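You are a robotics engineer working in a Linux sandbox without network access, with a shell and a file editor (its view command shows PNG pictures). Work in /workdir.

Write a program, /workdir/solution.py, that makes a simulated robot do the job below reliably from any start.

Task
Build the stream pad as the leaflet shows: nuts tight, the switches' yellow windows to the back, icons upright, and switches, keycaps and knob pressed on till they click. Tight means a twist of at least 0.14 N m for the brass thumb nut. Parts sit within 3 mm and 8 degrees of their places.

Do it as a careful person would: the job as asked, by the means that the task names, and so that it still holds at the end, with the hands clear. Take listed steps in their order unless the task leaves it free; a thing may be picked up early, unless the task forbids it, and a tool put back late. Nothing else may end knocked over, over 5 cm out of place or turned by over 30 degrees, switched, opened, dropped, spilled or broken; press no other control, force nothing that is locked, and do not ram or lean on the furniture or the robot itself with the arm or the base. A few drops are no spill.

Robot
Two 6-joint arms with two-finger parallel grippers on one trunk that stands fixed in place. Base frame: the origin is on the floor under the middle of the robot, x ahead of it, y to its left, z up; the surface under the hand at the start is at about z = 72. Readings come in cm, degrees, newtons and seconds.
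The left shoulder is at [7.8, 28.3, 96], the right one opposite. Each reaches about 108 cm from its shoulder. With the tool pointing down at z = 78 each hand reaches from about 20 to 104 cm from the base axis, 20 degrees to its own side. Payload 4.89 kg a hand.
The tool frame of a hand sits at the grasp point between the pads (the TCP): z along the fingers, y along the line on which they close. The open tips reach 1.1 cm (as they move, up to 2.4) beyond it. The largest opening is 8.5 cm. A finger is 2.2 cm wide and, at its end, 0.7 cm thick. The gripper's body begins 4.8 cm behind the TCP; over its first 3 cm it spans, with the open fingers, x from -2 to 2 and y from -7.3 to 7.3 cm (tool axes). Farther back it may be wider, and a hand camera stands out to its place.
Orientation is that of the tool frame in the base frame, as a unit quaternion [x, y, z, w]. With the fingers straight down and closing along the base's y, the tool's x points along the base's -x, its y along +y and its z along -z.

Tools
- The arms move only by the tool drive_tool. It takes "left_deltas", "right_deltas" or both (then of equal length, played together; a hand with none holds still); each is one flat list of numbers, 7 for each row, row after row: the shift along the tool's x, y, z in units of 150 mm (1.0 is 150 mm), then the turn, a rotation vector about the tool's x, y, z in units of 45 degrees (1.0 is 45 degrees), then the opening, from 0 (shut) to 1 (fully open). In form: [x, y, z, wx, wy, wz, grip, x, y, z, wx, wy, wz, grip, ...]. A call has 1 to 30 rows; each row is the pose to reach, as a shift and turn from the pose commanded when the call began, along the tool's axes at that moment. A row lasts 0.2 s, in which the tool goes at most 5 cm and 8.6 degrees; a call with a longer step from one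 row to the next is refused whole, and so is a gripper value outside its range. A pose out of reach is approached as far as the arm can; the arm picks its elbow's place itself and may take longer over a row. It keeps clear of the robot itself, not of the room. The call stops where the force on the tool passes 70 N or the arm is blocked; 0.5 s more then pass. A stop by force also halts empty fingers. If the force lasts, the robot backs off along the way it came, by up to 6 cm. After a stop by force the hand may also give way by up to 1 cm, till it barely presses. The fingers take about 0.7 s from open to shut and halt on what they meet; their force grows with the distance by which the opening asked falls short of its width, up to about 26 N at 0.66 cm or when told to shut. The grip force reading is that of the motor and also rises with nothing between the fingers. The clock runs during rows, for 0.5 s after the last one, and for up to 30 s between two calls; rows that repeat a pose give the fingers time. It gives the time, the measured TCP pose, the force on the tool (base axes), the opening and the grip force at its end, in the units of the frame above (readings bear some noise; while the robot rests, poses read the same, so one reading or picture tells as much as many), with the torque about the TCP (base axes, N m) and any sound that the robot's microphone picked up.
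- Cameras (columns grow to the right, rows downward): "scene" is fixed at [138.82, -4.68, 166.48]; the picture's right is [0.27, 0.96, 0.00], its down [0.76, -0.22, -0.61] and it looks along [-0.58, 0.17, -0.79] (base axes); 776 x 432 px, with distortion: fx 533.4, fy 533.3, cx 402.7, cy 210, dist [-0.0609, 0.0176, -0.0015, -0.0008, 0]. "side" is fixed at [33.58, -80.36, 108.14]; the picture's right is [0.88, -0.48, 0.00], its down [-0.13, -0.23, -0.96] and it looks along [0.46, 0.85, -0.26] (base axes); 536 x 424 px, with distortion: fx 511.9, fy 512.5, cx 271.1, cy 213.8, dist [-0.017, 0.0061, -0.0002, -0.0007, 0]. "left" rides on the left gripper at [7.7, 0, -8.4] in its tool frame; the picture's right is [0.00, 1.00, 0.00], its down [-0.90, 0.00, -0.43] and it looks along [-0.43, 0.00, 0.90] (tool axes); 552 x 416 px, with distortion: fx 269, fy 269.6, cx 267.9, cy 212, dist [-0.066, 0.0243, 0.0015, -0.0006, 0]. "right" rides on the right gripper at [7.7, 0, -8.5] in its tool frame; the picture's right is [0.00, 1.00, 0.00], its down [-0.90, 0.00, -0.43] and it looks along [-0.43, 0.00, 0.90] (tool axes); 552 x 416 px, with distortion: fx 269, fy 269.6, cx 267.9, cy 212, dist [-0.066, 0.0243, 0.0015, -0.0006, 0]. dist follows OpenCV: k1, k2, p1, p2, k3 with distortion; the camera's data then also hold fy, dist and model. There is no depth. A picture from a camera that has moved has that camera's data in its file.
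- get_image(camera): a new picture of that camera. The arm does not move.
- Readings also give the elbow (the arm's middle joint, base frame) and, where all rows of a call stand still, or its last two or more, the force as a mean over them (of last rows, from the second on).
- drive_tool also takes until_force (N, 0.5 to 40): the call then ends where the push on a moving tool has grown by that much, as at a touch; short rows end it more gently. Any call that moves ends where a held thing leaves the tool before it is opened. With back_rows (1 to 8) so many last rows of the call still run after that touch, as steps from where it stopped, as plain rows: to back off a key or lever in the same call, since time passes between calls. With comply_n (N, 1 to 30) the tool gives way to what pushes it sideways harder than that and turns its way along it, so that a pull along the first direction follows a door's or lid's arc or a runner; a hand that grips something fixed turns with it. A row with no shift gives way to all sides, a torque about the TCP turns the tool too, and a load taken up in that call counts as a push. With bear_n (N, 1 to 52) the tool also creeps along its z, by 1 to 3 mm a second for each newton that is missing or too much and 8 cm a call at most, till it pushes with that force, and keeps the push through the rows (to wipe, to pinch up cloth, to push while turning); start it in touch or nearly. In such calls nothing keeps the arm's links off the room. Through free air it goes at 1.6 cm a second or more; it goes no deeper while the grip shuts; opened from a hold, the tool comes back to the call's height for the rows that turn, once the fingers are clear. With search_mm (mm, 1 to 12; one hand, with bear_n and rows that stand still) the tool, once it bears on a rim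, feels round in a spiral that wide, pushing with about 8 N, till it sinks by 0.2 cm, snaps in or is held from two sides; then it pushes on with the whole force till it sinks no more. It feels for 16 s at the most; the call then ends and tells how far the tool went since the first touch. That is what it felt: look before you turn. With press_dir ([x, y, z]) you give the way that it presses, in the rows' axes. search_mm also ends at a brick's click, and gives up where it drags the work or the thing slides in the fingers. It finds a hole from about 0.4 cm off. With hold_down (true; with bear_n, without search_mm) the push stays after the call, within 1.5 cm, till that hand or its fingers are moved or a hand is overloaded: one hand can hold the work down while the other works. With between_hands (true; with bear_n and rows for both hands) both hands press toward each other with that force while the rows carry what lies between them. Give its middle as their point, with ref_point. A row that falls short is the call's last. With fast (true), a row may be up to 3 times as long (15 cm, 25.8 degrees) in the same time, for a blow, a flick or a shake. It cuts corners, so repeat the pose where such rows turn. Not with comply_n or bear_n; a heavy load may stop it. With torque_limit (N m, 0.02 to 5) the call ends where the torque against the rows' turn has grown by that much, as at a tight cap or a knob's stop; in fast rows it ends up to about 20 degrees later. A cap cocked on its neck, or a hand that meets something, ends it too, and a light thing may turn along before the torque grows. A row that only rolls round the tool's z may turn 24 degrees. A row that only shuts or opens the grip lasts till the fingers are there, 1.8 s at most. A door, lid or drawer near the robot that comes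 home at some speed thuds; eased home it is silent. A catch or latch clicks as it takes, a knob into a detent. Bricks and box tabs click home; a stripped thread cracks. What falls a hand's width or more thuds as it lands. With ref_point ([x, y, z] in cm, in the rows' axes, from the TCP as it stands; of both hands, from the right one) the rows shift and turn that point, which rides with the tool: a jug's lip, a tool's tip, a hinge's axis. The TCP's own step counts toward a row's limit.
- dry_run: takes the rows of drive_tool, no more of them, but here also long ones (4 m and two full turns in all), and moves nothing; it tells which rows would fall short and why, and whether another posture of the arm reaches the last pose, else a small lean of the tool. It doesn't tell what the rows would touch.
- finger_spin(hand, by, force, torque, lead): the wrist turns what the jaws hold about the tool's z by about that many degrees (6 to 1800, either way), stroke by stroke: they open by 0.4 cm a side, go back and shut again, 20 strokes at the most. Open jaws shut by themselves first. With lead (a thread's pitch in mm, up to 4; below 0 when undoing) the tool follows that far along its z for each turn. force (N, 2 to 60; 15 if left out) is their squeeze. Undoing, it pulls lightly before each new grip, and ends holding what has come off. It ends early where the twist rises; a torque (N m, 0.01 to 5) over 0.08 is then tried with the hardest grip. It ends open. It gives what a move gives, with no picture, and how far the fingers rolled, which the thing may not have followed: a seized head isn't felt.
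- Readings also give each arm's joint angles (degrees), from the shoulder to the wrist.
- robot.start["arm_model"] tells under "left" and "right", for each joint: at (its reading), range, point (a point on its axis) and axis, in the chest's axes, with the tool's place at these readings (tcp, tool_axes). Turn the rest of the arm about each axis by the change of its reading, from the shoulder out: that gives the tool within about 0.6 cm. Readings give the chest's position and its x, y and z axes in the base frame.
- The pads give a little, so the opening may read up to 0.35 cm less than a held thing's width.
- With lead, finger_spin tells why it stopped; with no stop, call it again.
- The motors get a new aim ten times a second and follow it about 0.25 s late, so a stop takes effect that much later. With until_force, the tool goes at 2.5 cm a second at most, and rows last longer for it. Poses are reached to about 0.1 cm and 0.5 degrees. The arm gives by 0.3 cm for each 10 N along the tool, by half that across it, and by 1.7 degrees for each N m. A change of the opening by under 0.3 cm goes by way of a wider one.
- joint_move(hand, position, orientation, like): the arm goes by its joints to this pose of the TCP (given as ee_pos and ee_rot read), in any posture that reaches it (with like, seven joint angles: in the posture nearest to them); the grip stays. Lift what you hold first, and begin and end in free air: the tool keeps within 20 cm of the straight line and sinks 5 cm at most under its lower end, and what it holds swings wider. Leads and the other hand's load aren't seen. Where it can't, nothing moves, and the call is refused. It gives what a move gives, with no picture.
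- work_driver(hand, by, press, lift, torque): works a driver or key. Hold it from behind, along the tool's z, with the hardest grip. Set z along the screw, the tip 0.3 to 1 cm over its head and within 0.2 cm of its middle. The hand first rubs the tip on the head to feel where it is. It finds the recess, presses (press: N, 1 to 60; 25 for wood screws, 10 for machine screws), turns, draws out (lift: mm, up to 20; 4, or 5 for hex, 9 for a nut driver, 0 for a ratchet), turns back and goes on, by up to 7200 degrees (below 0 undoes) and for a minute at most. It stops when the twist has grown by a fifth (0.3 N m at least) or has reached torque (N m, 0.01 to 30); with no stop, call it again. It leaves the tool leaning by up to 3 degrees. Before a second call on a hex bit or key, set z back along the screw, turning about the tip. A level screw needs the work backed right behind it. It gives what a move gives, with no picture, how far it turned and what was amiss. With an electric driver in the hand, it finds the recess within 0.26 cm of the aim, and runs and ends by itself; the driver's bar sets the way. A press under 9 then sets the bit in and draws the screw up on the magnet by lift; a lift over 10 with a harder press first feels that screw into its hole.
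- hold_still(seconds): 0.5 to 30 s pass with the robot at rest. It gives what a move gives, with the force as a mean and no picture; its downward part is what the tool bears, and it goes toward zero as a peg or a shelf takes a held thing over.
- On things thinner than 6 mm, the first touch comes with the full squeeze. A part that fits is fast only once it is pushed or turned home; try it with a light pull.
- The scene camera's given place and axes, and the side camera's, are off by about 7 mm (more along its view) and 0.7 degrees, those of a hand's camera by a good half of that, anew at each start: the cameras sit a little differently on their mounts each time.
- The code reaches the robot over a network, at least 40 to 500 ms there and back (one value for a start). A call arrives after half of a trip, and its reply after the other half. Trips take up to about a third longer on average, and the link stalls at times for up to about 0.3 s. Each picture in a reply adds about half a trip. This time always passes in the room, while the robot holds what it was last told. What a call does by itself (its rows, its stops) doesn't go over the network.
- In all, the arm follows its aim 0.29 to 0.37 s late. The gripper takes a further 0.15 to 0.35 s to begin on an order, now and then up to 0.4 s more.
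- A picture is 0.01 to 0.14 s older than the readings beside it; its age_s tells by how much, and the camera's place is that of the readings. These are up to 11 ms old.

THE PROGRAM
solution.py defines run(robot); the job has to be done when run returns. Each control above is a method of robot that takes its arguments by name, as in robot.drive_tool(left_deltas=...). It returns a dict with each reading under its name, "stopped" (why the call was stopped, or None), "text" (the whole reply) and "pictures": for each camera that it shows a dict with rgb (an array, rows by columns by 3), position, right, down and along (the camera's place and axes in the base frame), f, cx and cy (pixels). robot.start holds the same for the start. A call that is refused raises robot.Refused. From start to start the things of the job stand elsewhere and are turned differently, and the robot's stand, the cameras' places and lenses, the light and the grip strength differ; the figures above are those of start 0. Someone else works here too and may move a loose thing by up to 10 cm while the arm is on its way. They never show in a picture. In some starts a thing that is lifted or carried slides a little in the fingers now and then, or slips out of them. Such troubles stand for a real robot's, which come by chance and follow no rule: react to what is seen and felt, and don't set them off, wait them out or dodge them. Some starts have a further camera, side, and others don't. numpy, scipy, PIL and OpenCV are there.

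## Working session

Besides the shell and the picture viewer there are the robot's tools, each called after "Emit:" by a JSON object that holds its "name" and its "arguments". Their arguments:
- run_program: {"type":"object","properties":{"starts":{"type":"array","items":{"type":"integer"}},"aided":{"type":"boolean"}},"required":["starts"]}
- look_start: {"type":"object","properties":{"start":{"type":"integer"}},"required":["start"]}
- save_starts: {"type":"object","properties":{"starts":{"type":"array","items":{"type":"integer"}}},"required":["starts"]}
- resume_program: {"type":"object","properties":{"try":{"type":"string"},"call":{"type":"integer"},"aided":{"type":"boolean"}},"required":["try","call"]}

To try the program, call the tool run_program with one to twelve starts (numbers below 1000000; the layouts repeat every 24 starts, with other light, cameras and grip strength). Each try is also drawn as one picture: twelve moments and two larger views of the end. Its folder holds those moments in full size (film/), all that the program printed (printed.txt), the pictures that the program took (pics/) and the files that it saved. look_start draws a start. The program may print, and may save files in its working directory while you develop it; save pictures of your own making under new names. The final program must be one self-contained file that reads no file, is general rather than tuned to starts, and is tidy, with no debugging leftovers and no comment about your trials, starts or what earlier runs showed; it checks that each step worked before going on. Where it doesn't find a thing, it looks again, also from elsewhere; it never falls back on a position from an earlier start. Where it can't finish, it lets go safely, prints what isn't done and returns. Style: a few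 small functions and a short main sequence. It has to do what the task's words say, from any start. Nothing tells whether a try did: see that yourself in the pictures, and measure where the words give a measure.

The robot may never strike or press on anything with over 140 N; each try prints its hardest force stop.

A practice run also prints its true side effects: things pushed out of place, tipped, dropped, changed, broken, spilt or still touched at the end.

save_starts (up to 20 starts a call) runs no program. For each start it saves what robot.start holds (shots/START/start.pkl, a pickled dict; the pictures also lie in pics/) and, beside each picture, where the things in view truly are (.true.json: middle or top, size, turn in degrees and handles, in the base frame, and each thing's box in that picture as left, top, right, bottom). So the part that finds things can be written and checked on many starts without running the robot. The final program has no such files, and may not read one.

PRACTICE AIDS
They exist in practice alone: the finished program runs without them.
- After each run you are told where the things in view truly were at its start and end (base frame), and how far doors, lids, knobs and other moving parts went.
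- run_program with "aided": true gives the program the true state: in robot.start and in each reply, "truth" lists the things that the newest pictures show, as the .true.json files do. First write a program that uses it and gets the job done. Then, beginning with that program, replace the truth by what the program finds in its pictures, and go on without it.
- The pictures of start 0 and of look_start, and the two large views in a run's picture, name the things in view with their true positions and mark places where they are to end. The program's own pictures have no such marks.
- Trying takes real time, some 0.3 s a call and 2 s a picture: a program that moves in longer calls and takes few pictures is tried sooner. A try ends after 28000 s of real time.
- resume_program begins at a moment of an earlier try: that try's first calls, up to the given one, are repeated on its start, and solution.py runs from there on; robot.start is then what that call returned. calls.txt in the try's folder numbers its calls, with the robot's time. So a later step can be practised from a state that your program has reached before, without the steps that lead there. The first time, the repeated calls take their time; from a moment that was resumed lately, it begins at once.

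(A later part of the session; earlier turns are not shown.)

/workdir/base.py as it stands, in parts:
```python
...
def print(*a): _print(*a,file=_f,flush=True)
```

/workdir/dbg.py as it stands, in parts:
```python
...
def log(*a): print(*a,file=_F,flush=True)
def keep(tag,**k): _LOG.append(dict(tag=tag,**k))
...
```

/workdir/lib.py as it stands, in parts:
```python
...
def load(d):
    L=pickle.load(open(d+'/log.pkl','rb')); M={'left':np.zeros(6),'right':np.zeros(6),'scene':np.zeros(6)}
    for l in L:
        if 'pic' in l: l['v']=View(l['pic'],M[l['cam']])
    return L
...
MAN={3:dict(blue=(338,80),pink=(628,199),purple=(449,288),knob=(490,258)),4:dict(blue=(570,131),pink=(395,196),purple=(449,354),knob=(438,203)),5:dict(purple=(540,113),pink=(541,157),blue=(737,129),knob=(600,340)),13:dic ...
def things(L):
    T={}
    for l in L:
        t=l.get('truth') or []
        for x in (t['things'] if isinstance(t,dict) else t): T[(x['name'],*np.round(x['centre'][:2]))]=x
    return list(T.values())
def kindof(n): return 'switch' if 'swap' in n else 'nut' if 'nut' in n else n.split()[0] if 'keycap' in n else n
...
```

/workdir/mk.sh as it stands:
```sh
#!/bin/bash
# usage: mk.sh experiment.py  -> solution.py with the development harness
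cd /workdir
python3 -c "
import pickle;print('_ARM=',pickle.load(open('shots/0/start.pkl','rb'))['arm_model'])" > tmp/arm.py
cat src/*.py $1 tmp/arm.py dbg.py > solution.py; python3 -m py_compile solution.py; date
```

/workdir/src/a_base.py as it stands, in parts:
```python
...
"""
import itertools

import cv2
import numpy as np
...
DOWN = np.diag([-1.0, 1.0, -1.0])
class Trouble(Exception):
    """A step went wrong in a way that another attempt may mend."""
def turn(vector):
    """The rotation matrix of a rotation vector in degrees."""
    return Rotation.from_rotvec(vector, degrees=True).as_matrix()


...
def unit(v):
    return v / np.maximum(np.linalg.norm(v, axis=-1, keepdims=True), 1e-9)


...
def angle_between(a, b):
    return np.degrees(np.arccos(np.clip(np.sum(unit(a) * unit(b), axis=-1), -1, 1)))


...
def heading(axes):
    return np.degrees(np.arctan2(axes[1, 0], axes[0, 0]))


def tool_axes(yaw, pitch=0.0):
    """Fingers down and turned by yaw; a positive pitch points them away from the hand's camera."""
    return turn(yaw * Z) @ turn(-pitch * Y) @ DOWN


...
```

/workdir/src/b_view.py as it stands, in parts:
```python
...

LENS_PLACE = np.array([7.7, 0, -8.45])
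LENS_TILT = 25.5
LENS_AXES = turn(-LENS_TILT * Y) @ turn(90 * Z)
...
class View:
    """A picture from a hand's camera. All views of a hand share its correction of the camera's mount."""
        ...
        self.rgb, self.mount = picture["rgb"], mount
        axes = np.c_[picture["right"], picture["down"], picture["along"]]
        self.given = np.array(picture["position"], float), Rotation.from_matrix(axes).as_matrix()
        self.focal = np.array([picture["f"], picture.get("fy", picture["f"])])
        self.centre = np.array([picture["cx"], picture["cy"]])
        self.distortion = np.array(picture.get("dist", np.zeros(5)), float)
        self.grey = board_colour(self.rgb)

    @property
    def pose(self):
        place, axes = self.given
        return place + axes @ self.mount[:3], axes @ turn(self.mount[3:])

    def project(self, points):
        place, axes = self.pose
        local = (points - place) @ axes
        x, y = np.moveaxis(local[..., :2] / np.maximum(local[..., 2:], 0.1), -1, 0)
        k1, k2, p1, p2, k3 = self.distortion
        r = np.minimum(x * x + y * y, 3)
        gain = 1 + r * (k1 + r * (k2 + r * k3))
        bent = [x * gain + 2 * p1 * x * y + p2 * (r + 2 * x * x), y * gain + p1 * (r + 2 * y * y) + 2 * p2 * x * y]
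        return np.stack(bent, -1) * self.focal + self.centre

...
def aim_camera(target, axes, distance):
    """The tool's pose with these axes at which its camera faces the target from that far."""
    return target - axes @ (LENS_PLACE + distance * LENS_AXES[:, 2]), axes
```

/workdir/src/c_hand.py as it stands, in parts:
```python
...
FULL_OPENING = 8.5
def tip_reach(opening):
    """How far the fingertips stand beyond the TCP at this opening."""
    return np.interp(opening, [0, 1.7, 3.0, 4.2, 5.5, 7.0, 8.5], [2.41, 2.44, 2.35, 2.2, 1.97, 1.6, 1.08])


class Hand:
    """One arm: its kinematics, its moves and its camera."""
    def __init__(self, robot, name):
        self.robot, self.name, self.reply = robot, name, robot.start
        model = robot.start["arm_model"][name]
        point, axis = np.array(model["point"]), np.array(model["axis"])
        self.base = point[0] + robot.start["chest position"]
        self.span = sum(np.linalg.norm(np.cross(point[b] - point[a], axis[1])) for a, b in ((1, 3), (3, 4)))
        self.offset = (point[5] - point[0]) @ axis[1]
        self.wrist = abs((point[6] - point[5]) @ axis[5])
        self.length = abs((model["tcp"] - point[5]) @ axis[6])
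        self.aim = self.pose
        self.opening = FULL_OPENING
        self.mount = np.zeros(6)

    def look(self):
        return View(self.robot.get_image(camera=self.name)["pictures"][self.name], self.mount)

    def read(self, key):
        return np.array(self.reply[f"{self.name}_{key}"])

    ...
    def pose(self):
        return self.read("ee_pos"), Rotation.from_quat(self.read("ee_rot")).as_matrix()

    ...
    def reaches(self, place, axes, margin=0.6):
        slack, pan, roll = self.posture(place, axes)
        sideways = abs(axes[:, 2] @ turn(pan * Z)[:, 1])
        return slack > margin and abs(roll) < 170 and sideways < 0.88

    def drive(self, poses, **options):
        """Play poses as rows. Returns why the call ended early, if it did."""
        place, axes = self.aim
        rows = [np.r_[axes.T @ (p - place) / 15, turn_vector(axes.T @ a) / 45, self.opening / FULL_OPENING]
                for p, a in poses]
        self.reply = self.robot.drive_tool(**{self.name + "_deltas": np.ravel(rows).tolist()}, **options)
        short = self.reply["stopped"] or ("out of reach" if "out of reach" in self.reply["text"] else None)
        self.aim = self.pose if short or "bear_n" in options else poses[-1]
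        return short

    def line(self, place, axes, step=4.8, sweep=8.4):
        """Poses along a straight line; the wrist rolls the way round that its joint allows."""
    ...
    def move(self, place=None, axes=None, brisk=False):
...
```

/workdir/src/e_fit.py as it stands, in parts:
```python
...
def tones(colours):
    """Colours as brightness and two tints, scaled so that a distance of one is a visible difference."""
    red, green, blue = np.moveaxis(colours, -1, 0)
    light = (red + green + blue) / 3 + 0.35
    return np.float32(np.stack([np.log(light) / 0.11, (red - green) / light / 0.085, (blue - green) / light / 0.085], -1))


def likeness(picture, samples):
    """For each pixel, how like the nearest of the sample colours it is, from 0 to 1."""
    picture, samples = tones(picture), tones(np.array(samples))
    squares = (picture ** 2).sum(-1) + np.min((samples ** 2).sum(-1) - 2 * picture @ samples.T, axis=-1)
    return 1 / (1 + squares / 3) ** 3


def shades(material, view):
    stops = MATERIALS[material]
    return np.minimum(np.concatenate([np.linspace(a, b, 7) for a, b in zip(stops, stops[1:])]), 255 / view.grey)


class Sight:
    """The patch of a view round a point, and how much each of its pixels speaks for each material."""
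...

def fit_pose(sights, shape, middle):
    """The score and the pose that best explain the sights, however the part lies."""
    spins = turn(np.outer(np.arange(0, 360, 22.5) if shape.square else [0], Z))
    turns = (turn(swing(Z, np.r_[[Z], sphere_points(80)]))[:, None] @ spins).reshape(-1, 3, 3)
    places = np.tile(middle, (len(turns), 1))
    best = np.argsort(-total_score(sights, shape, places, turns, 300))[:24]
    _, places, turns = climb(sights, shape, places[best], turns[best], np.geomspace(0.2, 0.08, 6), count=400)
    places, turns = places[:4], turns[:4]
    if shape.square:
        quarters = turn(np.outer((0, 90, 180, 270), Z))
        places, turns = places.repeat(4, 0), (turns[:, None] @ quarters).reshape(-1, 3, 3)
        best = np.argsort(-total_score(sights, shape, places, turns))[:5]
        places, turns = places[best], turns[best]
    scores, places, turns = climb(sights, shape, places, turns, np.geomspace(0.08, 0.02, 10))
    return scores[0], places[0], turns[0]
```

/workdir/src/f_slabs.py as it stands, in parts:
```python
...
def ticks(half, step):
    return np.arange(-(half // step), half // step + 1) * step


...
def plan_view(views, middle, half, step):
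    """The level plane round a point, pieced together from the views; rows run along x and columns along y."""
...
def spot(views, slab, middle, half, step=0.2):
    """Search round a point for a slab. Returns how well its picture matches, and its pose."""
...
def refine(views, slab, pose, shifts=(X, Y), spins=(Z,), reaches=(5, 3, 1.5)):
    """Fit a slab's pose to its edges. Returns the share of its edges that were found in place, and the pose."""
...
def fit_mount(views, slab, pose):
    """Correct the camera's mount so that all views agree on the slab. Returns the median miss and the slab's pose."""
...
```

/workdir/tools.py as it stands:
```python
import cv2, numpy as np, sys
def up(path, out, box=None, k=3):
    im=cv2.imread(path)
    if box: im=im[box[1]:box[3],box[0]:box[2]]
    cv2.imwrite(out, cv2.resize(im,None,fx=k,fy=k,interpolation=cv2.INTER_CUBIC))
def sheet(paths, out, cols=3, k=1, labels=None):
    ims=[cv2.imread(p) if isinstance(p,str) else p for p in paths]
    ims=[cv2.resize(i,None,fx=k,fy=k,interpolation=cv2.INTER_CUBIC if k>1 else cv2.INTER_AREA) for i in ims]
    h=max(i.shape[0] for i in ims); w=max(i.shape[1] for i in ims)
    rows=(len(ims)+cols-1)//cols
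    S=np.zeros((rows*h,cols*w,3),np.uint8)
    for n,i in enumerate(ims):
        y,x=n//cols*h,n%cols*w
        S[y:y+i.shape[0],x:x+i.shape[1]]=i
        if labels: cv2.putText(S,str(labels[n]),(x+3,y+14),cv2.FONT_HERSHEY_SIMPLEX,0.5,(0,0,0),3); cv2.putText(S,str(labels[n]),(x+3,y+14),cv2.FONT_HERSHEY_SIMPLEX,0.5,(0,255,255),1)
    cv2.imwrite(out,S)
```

View /workdir/tmp/a.png

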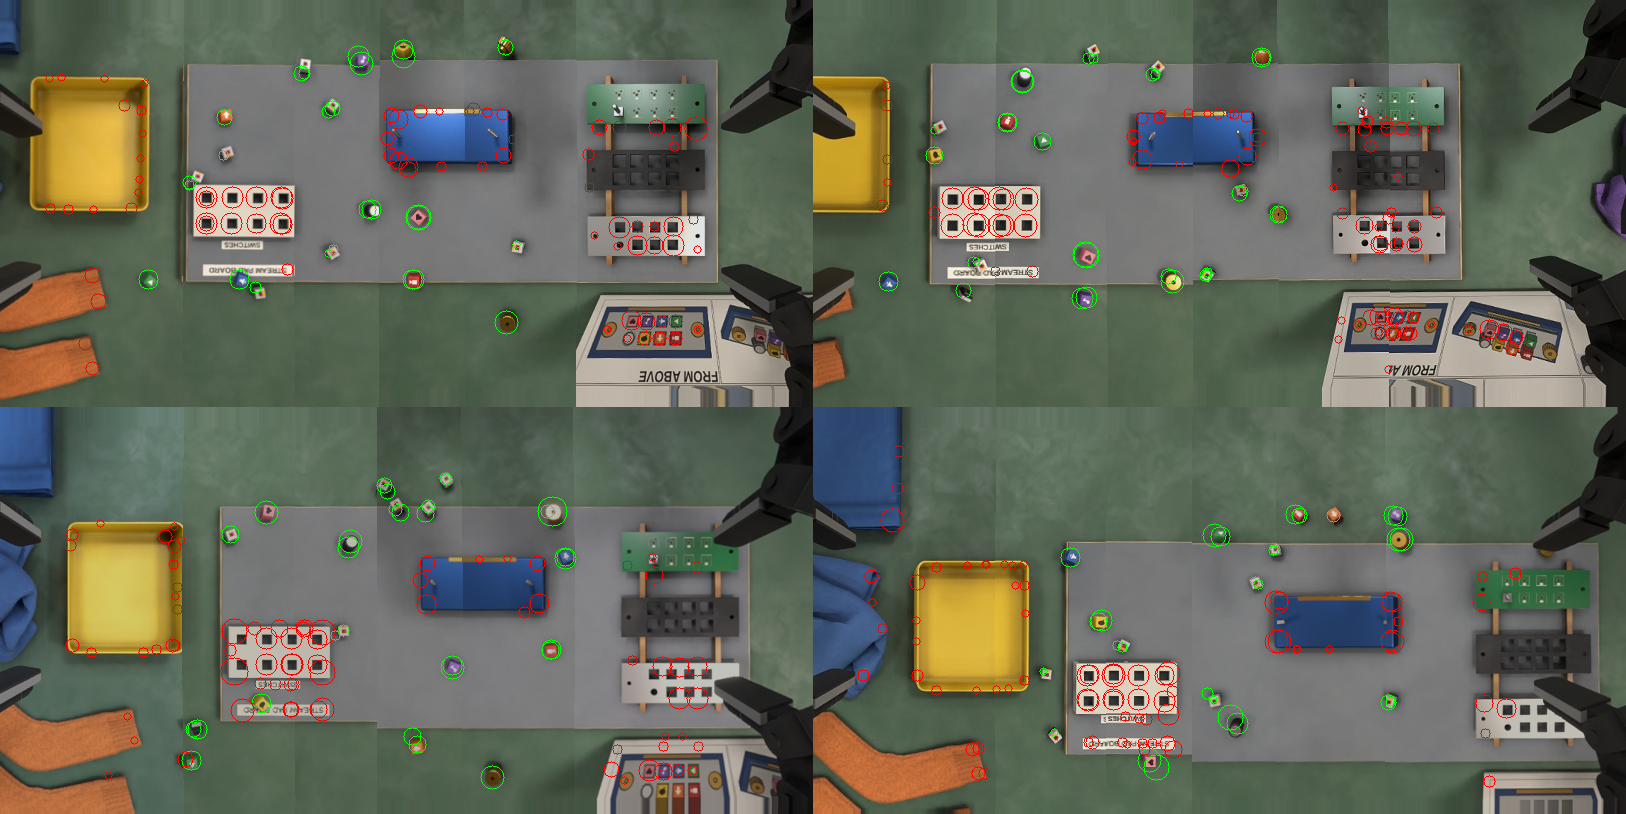

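```bash
cd /workdir && cat > src/g_detect.py <<'E'


# ---------------------------------------------------------------- finding the loose parts

def disc(image, radius):
    """The image's mean over a disc of so many pixels round each pixel."""
    kernel = np.float32(np.hypot(*np.meshgrid(ticks(radius, 1), ticks(radius, 1))) <= radius)
    return cv2.filter2D(np.float32(image), -1, kernel / kernel.sum())


def blobs(view, level, step=0.16):
    """Yields the places of the part-sized spots that stand out in a view from above."""
    middle = np.r_[view.pose[0][:2], level]
    image = np.float32(plan_view([view], middle, (view.pose[0][2] - level) * np.array([1.0, 0.8]), step))
    ground = cv2.medianBlur(np.uint8(np.clip(image * 100, 0, 255)), 37) / np.float32(100)
    apart = np.min([np.linalg.norm(tones(image) - tones(ground * shade), axis=-1) for shade in (0.72, 0.86, 1.0)], 0)
    apart = np.clip(apart - 1.2, 0, 1)
    strength = cv2.GaussianBlur(1.25 * disc(apart, 1.0 / step) - disc(apart, 2.0 / step), (0, 0), 2)
    for pixel in np.argwhere((strength == cv2.dilate(strength, np.ones((13, 13)))) & (strength > 0.2)):
        place = middle + np.r_[(pixel - (np.array(strength.shape) - 1) / 2) * step, 0]
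        if (abs(view.project(place) - (view.centre[0], CLEAR_ROWS / 2 + 8)) < (250, CLEAR_ROWS / 2 - 8)).all():
            yield place


def likely_kinds(sight):
    """The kinds of part whose main colours fill the middle of a sight."""
    middle = sight.radius[::3, ::3] < 1.1
    colours, ground = sight.colours[::3, ::3][middle], sight.ground[::3, ::3][middle]
    share = {name: np.mean(likeness(colours, shades(name, sight.view)) > np.maximum(ground, 0.3)) for name in MATERIALS}
    share.update(nut=share["brass"], knob=share["black"], switch=share["black"] + 3 * share["stem"] + 3 * share["window"])
    return [kind for kind in SHAPES if share[kind] > 0.17]
E
python3 - <<'E'
s=open('/workdir/src/e_fit.py').read()
s=s.replace("def fit_pose(sights, shape, middle):","def fit_pose(sights, shape, middle, shifts=np.eye(3)):")
s=s.replace("np.geomspace(0.2, 0.08, 6), count=400)","np.geomspace(0.2, 0.08, 6), shifts, count=400)")
s=s.replace("np.geomspace(0.08, 0.02, 10))","np.geomspace(0.08, 0.02, 10), shifts)")
open('/workdir/src/e_fit.py','w').write(s)
E
cat > t12.py <<'E'
from lib import *
PCB={3:(76.7,24.5),4:(66.7,34.5),5:(66.7,24.5),13:(71.7,39.5),15:(76.7,44.5),20:(66.7,34.5)}
for s in MAN:
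    L=load(f'runs/014_start{s}'); V=[l['v'] for l in L if l['tag']=='survey']; t0=time.time(); c=np.array(PCB[s])+[4.5,-28]
    P=[(k,np.array([110-r/7,58-c/7,72.9])) for k,(c,r) in MAN[s].items()]+[(kindof(t['name']),np.array(t['centre'])) for t in things(L) if t['size'][0]<4 and t['size'][1]<4]
    B=[]; nb=0
    for v in V:
        for p in blobs(v,73.3):
            d=p[:2]-c
            if (abs(d-(10,-30))<(3.6,7.2)).all() or (abs(d-(4.5,28))<(11.7,8)).all() or (d[0]>22 and d[1]>19): continue
            nb+=1; S=Sight(v,p); f=[(*fit_pose([S],SHAPES[k],p,np.eye(3)[:2]),k) for k in likely_kinds(S)]
            if f: B.append(sorted(f,key=lambda a:-a[0]))
    o=[]
    for k,p in P:
        m=[b for b in B if np.linalg.norm((b[0][1]-p)[:2])<1.7]
        if not m or any(b[0][3]!=k for b in m) or max(b[0][0] for b in m)<1.2: o.append(k+':'+'|'.join(','.join('%s%.1f'%(a[3][:2],a[0]) for a in b) for b in m))
    F=[b[0] for b in B if min(np.linalg.norm((b[0][1]-p)[:2]) for k,p in P)>1.7]
    print(s,nb,len(B),'weak',*o,'%.1fs'%(time.time()-t0)); print('    false',*['%s%.1f(%.0f,%.0f)'%(f[3][:2],f[0],*(f[1][:2]-c)) for f in F if f[0]>.3])
E
python3 t12.py
```

```text
3 77 31 weak 4.2s
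    false ye0.4(7,-45)
4 83 37 weak switch: switch:sw-0.1,kn-0.4 switch:sw0.6,kn0.2 4.3s
    false bl0.5(-3,-8) bl0.4(3,-7)
5 88 32 weak switch: switch:sw1.1,kn0.7 switch:sw1.1 switch:sw0.2 switch:sw0.7 4.6s
    false bl0.4(-3,-8)
13 94 61 weak nut:nu3.3|sw0.7 switch:sw1.3,kn1.0,nu-0.4|kn1.3,sw1.3 switch:sw0.3 switch:kn1.8,sw1.8,nu0.1 switch:nu-0.1 yellow:nu-0.6|ye2.2,nu1.8,sw0.2 6.3s
    false bl0.4(2,-8) nu0.6(18,-24) nu0.4(18,-24) nu0.8(18,-35)
15 102 47 weak nut: switch:nu0.2 switch: switch:sw1.1 switch: switch:sw0.7 5.4s
    false bl0.4(3,-8) bl0.5(3,9)
20 84 40 weak switch: switch:kn1.9,sw1.4|kn1.7,sw1.6 4.6s
    false bl0.5(-2,-8) bl0.6(-2,8)
```

```bash
cd /workdir && python3 - <<'E'
s=open('src/c_hand.py').read()
s=s.replace('''        self.aim = self.pose
        self.opening = FULL_OPENING
        self.mount = np.zeros(6)

    def look(self):
        return View(self.robot.get_image(camera=self.name)["pictures"][self.name], self.mount)
''','''        self.mount, self.bias, self.biases = np.zeros(6), np.zeros(3), []
        self.aim, self.opening, self.sounds = self.pose, self.width, []

    def look(self):
        """Take a picture. The camera's place also shows by how much the tool's reading is off."""
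        view = View(self.robot.get_image(camera=self.name)["pictures"][self.name], self.mount)
        self.biases.append(view.tool[0] - self.read("ee_pos"))
        bias = np.median(self.biases[-9:], axis=0)
        self.aim, self.bias = (self.aim[0] + bias - self.bias, self.aim[1]), bias
        return view
''')
s=s.replace('return self.read("ee_pos"), Rot','return self.read("ee_pos") + self.bias, Rot')
s=s.replace('''        short = self.reply["stopped"] or ("out of reach" if "out of reach" in self.reply["text"] else None)
        self.aim = self.pose if short or "bear_n" in options else poses[-1]
        return short
''','''        self.sounds += re.findall(r"snap|click|pop|thud|crack", " ".join(re.findall(r"heard:.*", self.reply["text"])))
        fell_short = "out of reach" in self.reply["text"] and np.linalg.norm(self.pose[0] - poses[-1][0]) > 0.5
        short = self.reply["stopped"] or ("out of reach" if fell_short else None)
        self.aim = self.pose if short or "bear_n" in options else poses[-1]
        return short
''')
open('src/c_hand.py','w').write(s)
s=open('src/a_base.py').read()
s=s.replace("import itertools\n","import itertools\nimport re\n")
open('src/a_base.py','w').write(s)
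s=open('src/b_view.py').read()
s=s.replace('''    def project(self''','''    @property
    def tool(self):
        axes = self.given[1] @ LENS_AXES.T
        return self.given[0] - axes @ LENS_PLACE, axes

    def project(self''')
s=s.replace("[7.7, 0, -8.45]","[7.69, 0, -8.46]")
open('src/b_view.py','w').write(s)
E
cat > src/h_bench.py <<'E'


# ---------------------------------------------------------------- the workbench

# Where things belong on the work board, and its fittings as (x, y, half length, half width, height).
BERTHS = {CASE: (-4.5, 0), HOLDER: (5.5, -30), TRAY: (-4, -52), CIRCUIT: (-9, 28), FOAM: (0, 28), PLATE: (9, 28)}
FITTINGS = [(0, 22.85, 13, 0.45, 1.0), (0, 33.15, 13, 0.45, 1.0), (29, 43, 11.3, 22.5, 33)]
TRAVEL_HEIGHT = 10


def gripper_spheres(opening):
    """The hand as spheres (x, y, z, radius) in the tool's frame."""
    tip = tip_reach(opening)
    fingers = [(x, side * (opening / 2 + y), tip - back, 0)
               for back, thickness in ((0, 0.7), (0.7, 0.8), (1.5, 1.0), (2.5, 1.5), (4.5, 2.8))
               for x in (-1.1, -0.55, 0, 0.55, 1.1) for y in (0, thickness) for side in (-1, 1)]
    body = [(0, y, -6.8, 2.4) for y in (-5.2, -2, 2, 5.2)]
    return np.array(fingers + body + [(*LENS_PLACE, 2.4), (0, 0, -12, 4.8), (0, 0, -18, 5), (0, 0, -25, 7)])


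def clearance(boxes, spheres, place, axes):
    """The least gap between the posed spheres and the boxes, each (x, y, yaw, half x, half y, rounding, top)."""
    centres = place + spheres[:, :3] @ axes.T
    x, y, yaw, half_x, half_y, rounding, top = boxes.T[:, :, None]
    local = (centres[:, 0] - x + 1j * (centres[:, 1] - y)) * np.exp(-1j * np.radians(yaw))
    dx, dy, above = abs(local.real) - half_x, abs(local.imag) - half_y, centres[:, 2] - top
    beside = np.hypot(np.maximum(dx, 0), np.maximum(dy, 0)) + np.minimum(np.maximum(dx, dy), 0) - rounding
    gaps = np.hypot(np.maximum(beside, 0), np.maximum(above, 0)) + np.minimum(np.maximum(beside, above), 0)
    return (gaps - spheres[:, 3]).min()


def box_on(pose, x, y, half_x, half_y, height):
    return (*(pose[0] + pose[1] @ (x, y, 0))[:2], heading(pose[1]), half_x, half_y, 0, pose[0][2] + height)


class Part:
    def __init__(self, kind, place, axes, score=0.0):
        self.kind, self.shape, self.place, self.axes, self.score = kind, SHAPES[kind], place, axes, score

    @property
    def tilt(self):
        return angle_between(self.axes[:, 2], Z)


class Bench:
    """The two hands and all that they know of the things on the table."""

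    def __init__(self, robot):
        self.left, self.right = self.hands = Hand(robot, "left"), Hand(robot, "right")
        self.poses, self.loose, self.mounted, self.busy = {}, [], [], None

    @property
    def level(self):
        """The height of the work board's top."""
        return self.poses[BOARD][0][2] if self.poses else 72.9

    def berth(self, slab):
        place, axes = self.poses[BOARD]
        return place + axes @ (*BERTHS[slab], slab.rise), axes

    def fixtures(self):
        rows = [(0, 0, 0, 999, 999, 0, self.level - BOARD.thickness)]
        rows += [box_on(pose, 0, 0, *slab.half, 0) for slab, pose in self.poses.items()]
        return np.array(rows + [box_on(self.poses[BOARD], *fitting) for fitting in FITTINGS if self.poses])

    def boxes(self, without=None):
        rows = [(*part.place[:2], 0, 0, 0, 1.15, part.place[2] + 0.85) for part in self.loose if part is not without]
        if CASE in self.poses:
            rows += [box_on(self.poses[CASE], *stud, 0.25, 0.25, 2.05) for stud in STUDS]
            rows += [box_on(self.poses[CASE], *box) for box in self.mounted]
        return np.r_[self.fixtures(), np.reshape(rows, (-1, 7))]

    def floor(self, place):
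        """The height of what lies under a point."""
        return max(box[6] for box in self.fixtures() if clearance(box[None], np.zeros((1, 4)), place * (1, 1, 0), DOWN) < 0)

    def park(self, hand):
        if hand.aim[0][2] < self.level + TRAVEL_HEIGHT:
            hand.move(np.r_[hand.aim[0][:2], self.level + TRAVEL_HEIGHT], brisk=True)
        hand.move(np.r_[56, hand.base[1] * 1.2, self.level + 25], DOWN, brisk=True)

    def go(self, hand, place, axes, load=()):
        """Take a hand to a pose, over whatever is in the way. The other hand makes room first."""
        if self.busy is not hand:
            self.park(self.left if hand is self.right else self.right)
            self.busy = hand
        spheres, boxes = np.r_[gripper_spheres(hand.opening), np.reshape(load, (-1, 4))], self.boxes()
        if min(clearance(boxes, spheres, *pose) for pose in hand.line(place, axes, 1.5)) < 1.2:
            height = self.level + TRAVEL_HEIGHT
            if hand.aim[0][2] < height - 0.5:
                hand.move(np.r_[hand.aim[0][:2], height], brisk=True)
            hand.move(np.r_[place[:2], max(place[2], height)], axes, brisk=True)
        if np.linalg.norm(hand.aim[0] - place) > 0.01 or not np.allclose(hand.aim[1], axes):
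            hand.move(place, axes, brisk=True)

    def within_reach(self, hand, place, axes):
        raised = np.r_[place[:2], max(place[2], self.level + TRAVEL_HEIGHT)]
        return hand.reaches(place, axes) and hand.reaches(raised, axes)

    def viewpoint(self, hand, target, yaw, pitch=0, distance=16.5):
        """A free pose that shows the target, turned by about yaw from the arm's heading; it leans out if it must."""
        outward = unit((target - hand.base) * (1, 1, 0))
        spheres, boxes = gripper_spheres(FULL_OPENING), self.boxes()
        for lean, more in itertools.product((0, 12, 24, 36, 48), (0, 2.5, 5)):
            turned = np.degrees(np.arctan2(outward[1], outward[0])) + np.clip(yaw * (1 + lean / 30), -140, 140)
            pose = aim_camera(target, turn(lean * np.cross(outward, Z)) @ tool_axes(turned, pitch), distance + more)
            if self.within_reach(hand, *pose) and clearance(boxes, spheres, *pose) > 1.3:
                return pose
        return None

    def views(self, hand, target, angles, distance=16.5):
        """Pictures of a point from each (yaw, pitch) that the hand can take up."""
        hand.opening, views = FULL_OPENING, []
        for yaw, pitch in angles:
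            pose = self.viewpoint(hand, target, yaw, pitch, distance)
            if pose:
                self.go(hand, *pose)
                views.append(hand.look())
        if not views:
            raise Trouble("no view of that place")
        return views

    def nearer_hand(self, place):
        return min(self.hands, key=lambda hand: np.linalg.norm(place - hand.base) - 4 * (hand is self.busy))

    def scan(self):
        """Pictures from above, in a row along the table."""
        views = []
        for hand, side, stops in ((self.right, -1, (-7, -21, -35, -49)), (self.left, 1, (0, 14, 28, 42, 56))):
            hand.opening = FULL_OPENING
            for y in stops:
                self.go(hand, *aim_camera(np.array([80, y, self.level]), tool_axes(90 * side, -LENS_TILT), 26))
                views.append(hand.look())
        return views

    def calibrate(self, hand, slab):
        angles = [(-135, 10), (-80, -35), (-25, 8), (25, -30), (80, 10), (135, -25)]
        for _ in range(2):
            miss, pose = fit_mount(self.views(hand, self.poses[slab][0], angles, 20), slab, self.poses[slab])
            if miss < 0.4:
                self.poses[slab] = pose
                return
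            hand.mount[:] = 0
        raise Trouble(f"the {hand.name} camera's views don't agree")

    def set_up(self):
        """Find the board and the things on it, and make both cameras exact."""
        views = self.scan()
        self.poses[BOARD] = spot(views, BOARD, np.array([80, 5, self.level]), (30, 58), 0.3)[1]
        self.poses.update({slab: self.berth(slab) for slab in BERTHS})
        self.calibrate(self.left, PLATE)
        self.calibrate(self.right, HOLDER)
        level = np.mean([self.poses[slab][0][2] - slab.rise for slab in (PLATE, HOLDER)])
        self.poses[BOARD] = refine(views, BOARD, (np.r_[self.poses[BOARD][0][:2], level], self.poses[BOARD][1]))[1]
        self.poses.update({slab: self.berth(slab) for slab in BERTHS})
        self.take_stock(views)

    def take_stock(self, views):
        """List the loose parts that the views show, the surest first."""
        seen = []
        for view in views:
            for place in blobs(view, self.level + 0.4):
                height = self.floor(place) + 0.7
                if height < self.level + 1.8:
                    middle = place + (place - view.pose[0]) * (height - place[2]) / (place[2] - view.pose[0][2])
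                    sight = Sight(view, middle)
                    for kind in likely_kinds(sight):
                        score, *pose = fit_pose([sight], SHAPES[kind], middle, (X, Y))
                        seen.append(Part(kind, *pose, score))
        self.loose = []
        for part in sorted(seen, key=lambda part: -part.score):
            if part.score > 0.8 and all(np.linalg.norm((part.place - other.place)[:2]) > 1.6 for other in self.loose):
                self.loose.append(part)
E
sed -i 's/    seen = \[\]$/    seen = []/' src/h_bench.py
cat > e4.py <<'E'
def run(robot):
    b=Bench(robot); T={}
    robot.get_image(camera='scene'); _LOG[-1]['tag']='scene'
    b.set_up()
    for i,l in enumerate(_LOG):
        for t in l['truth']['things'] if isinstance(l['truth'],dict) else l['truth']: T[(t['name'],*np.round(t['centre'][:2]))]=t
        if i: l['tag']='survey' if i<10 else 'cal'
    keep('state',poses={n:b.poses[globals()[n]] for n in 'BOARD CASE HOLDER TRAY CIRCUIT FOAM PLATE'.split()},mounts={h.name:h.mount.copy() for h in b.hands})
    log('!',b.poses[BOARD][0],heading(b.poses[BOARD][1]),b.left.mount,b.right.mount,len(b.loose))
    P=[(np.array(t['centre']),t) for k,t in T.items() if 'plate' not in k[0] and 'board' not in k[0]]
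    P+=[(p.place,dict(name=p.kind,centre=list(p.place),tilt=-1,yaw=0)) for p in b.loose if p.kind in('blue','pink','purple','knob') and min(np.linalg.norm(p.place-q[0]) for q in P)>1.7]
    for n,(c,t) in enumerate(sorted(P,key=lambda a:a[0][1])):
        try:
            V=b.views(b.nearer_hand(c),c,[(-50,0),(50,0)][::(-1)**n])
            for l in _LOG[-len(V):]: l.update(tag='close',part=t)
            if len(V)<2: log('! one view',c)
        except Trouble as e: log('!',e,c)
E
./mk.sh e4.py
```

```text
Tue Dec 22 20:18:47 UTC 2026
```

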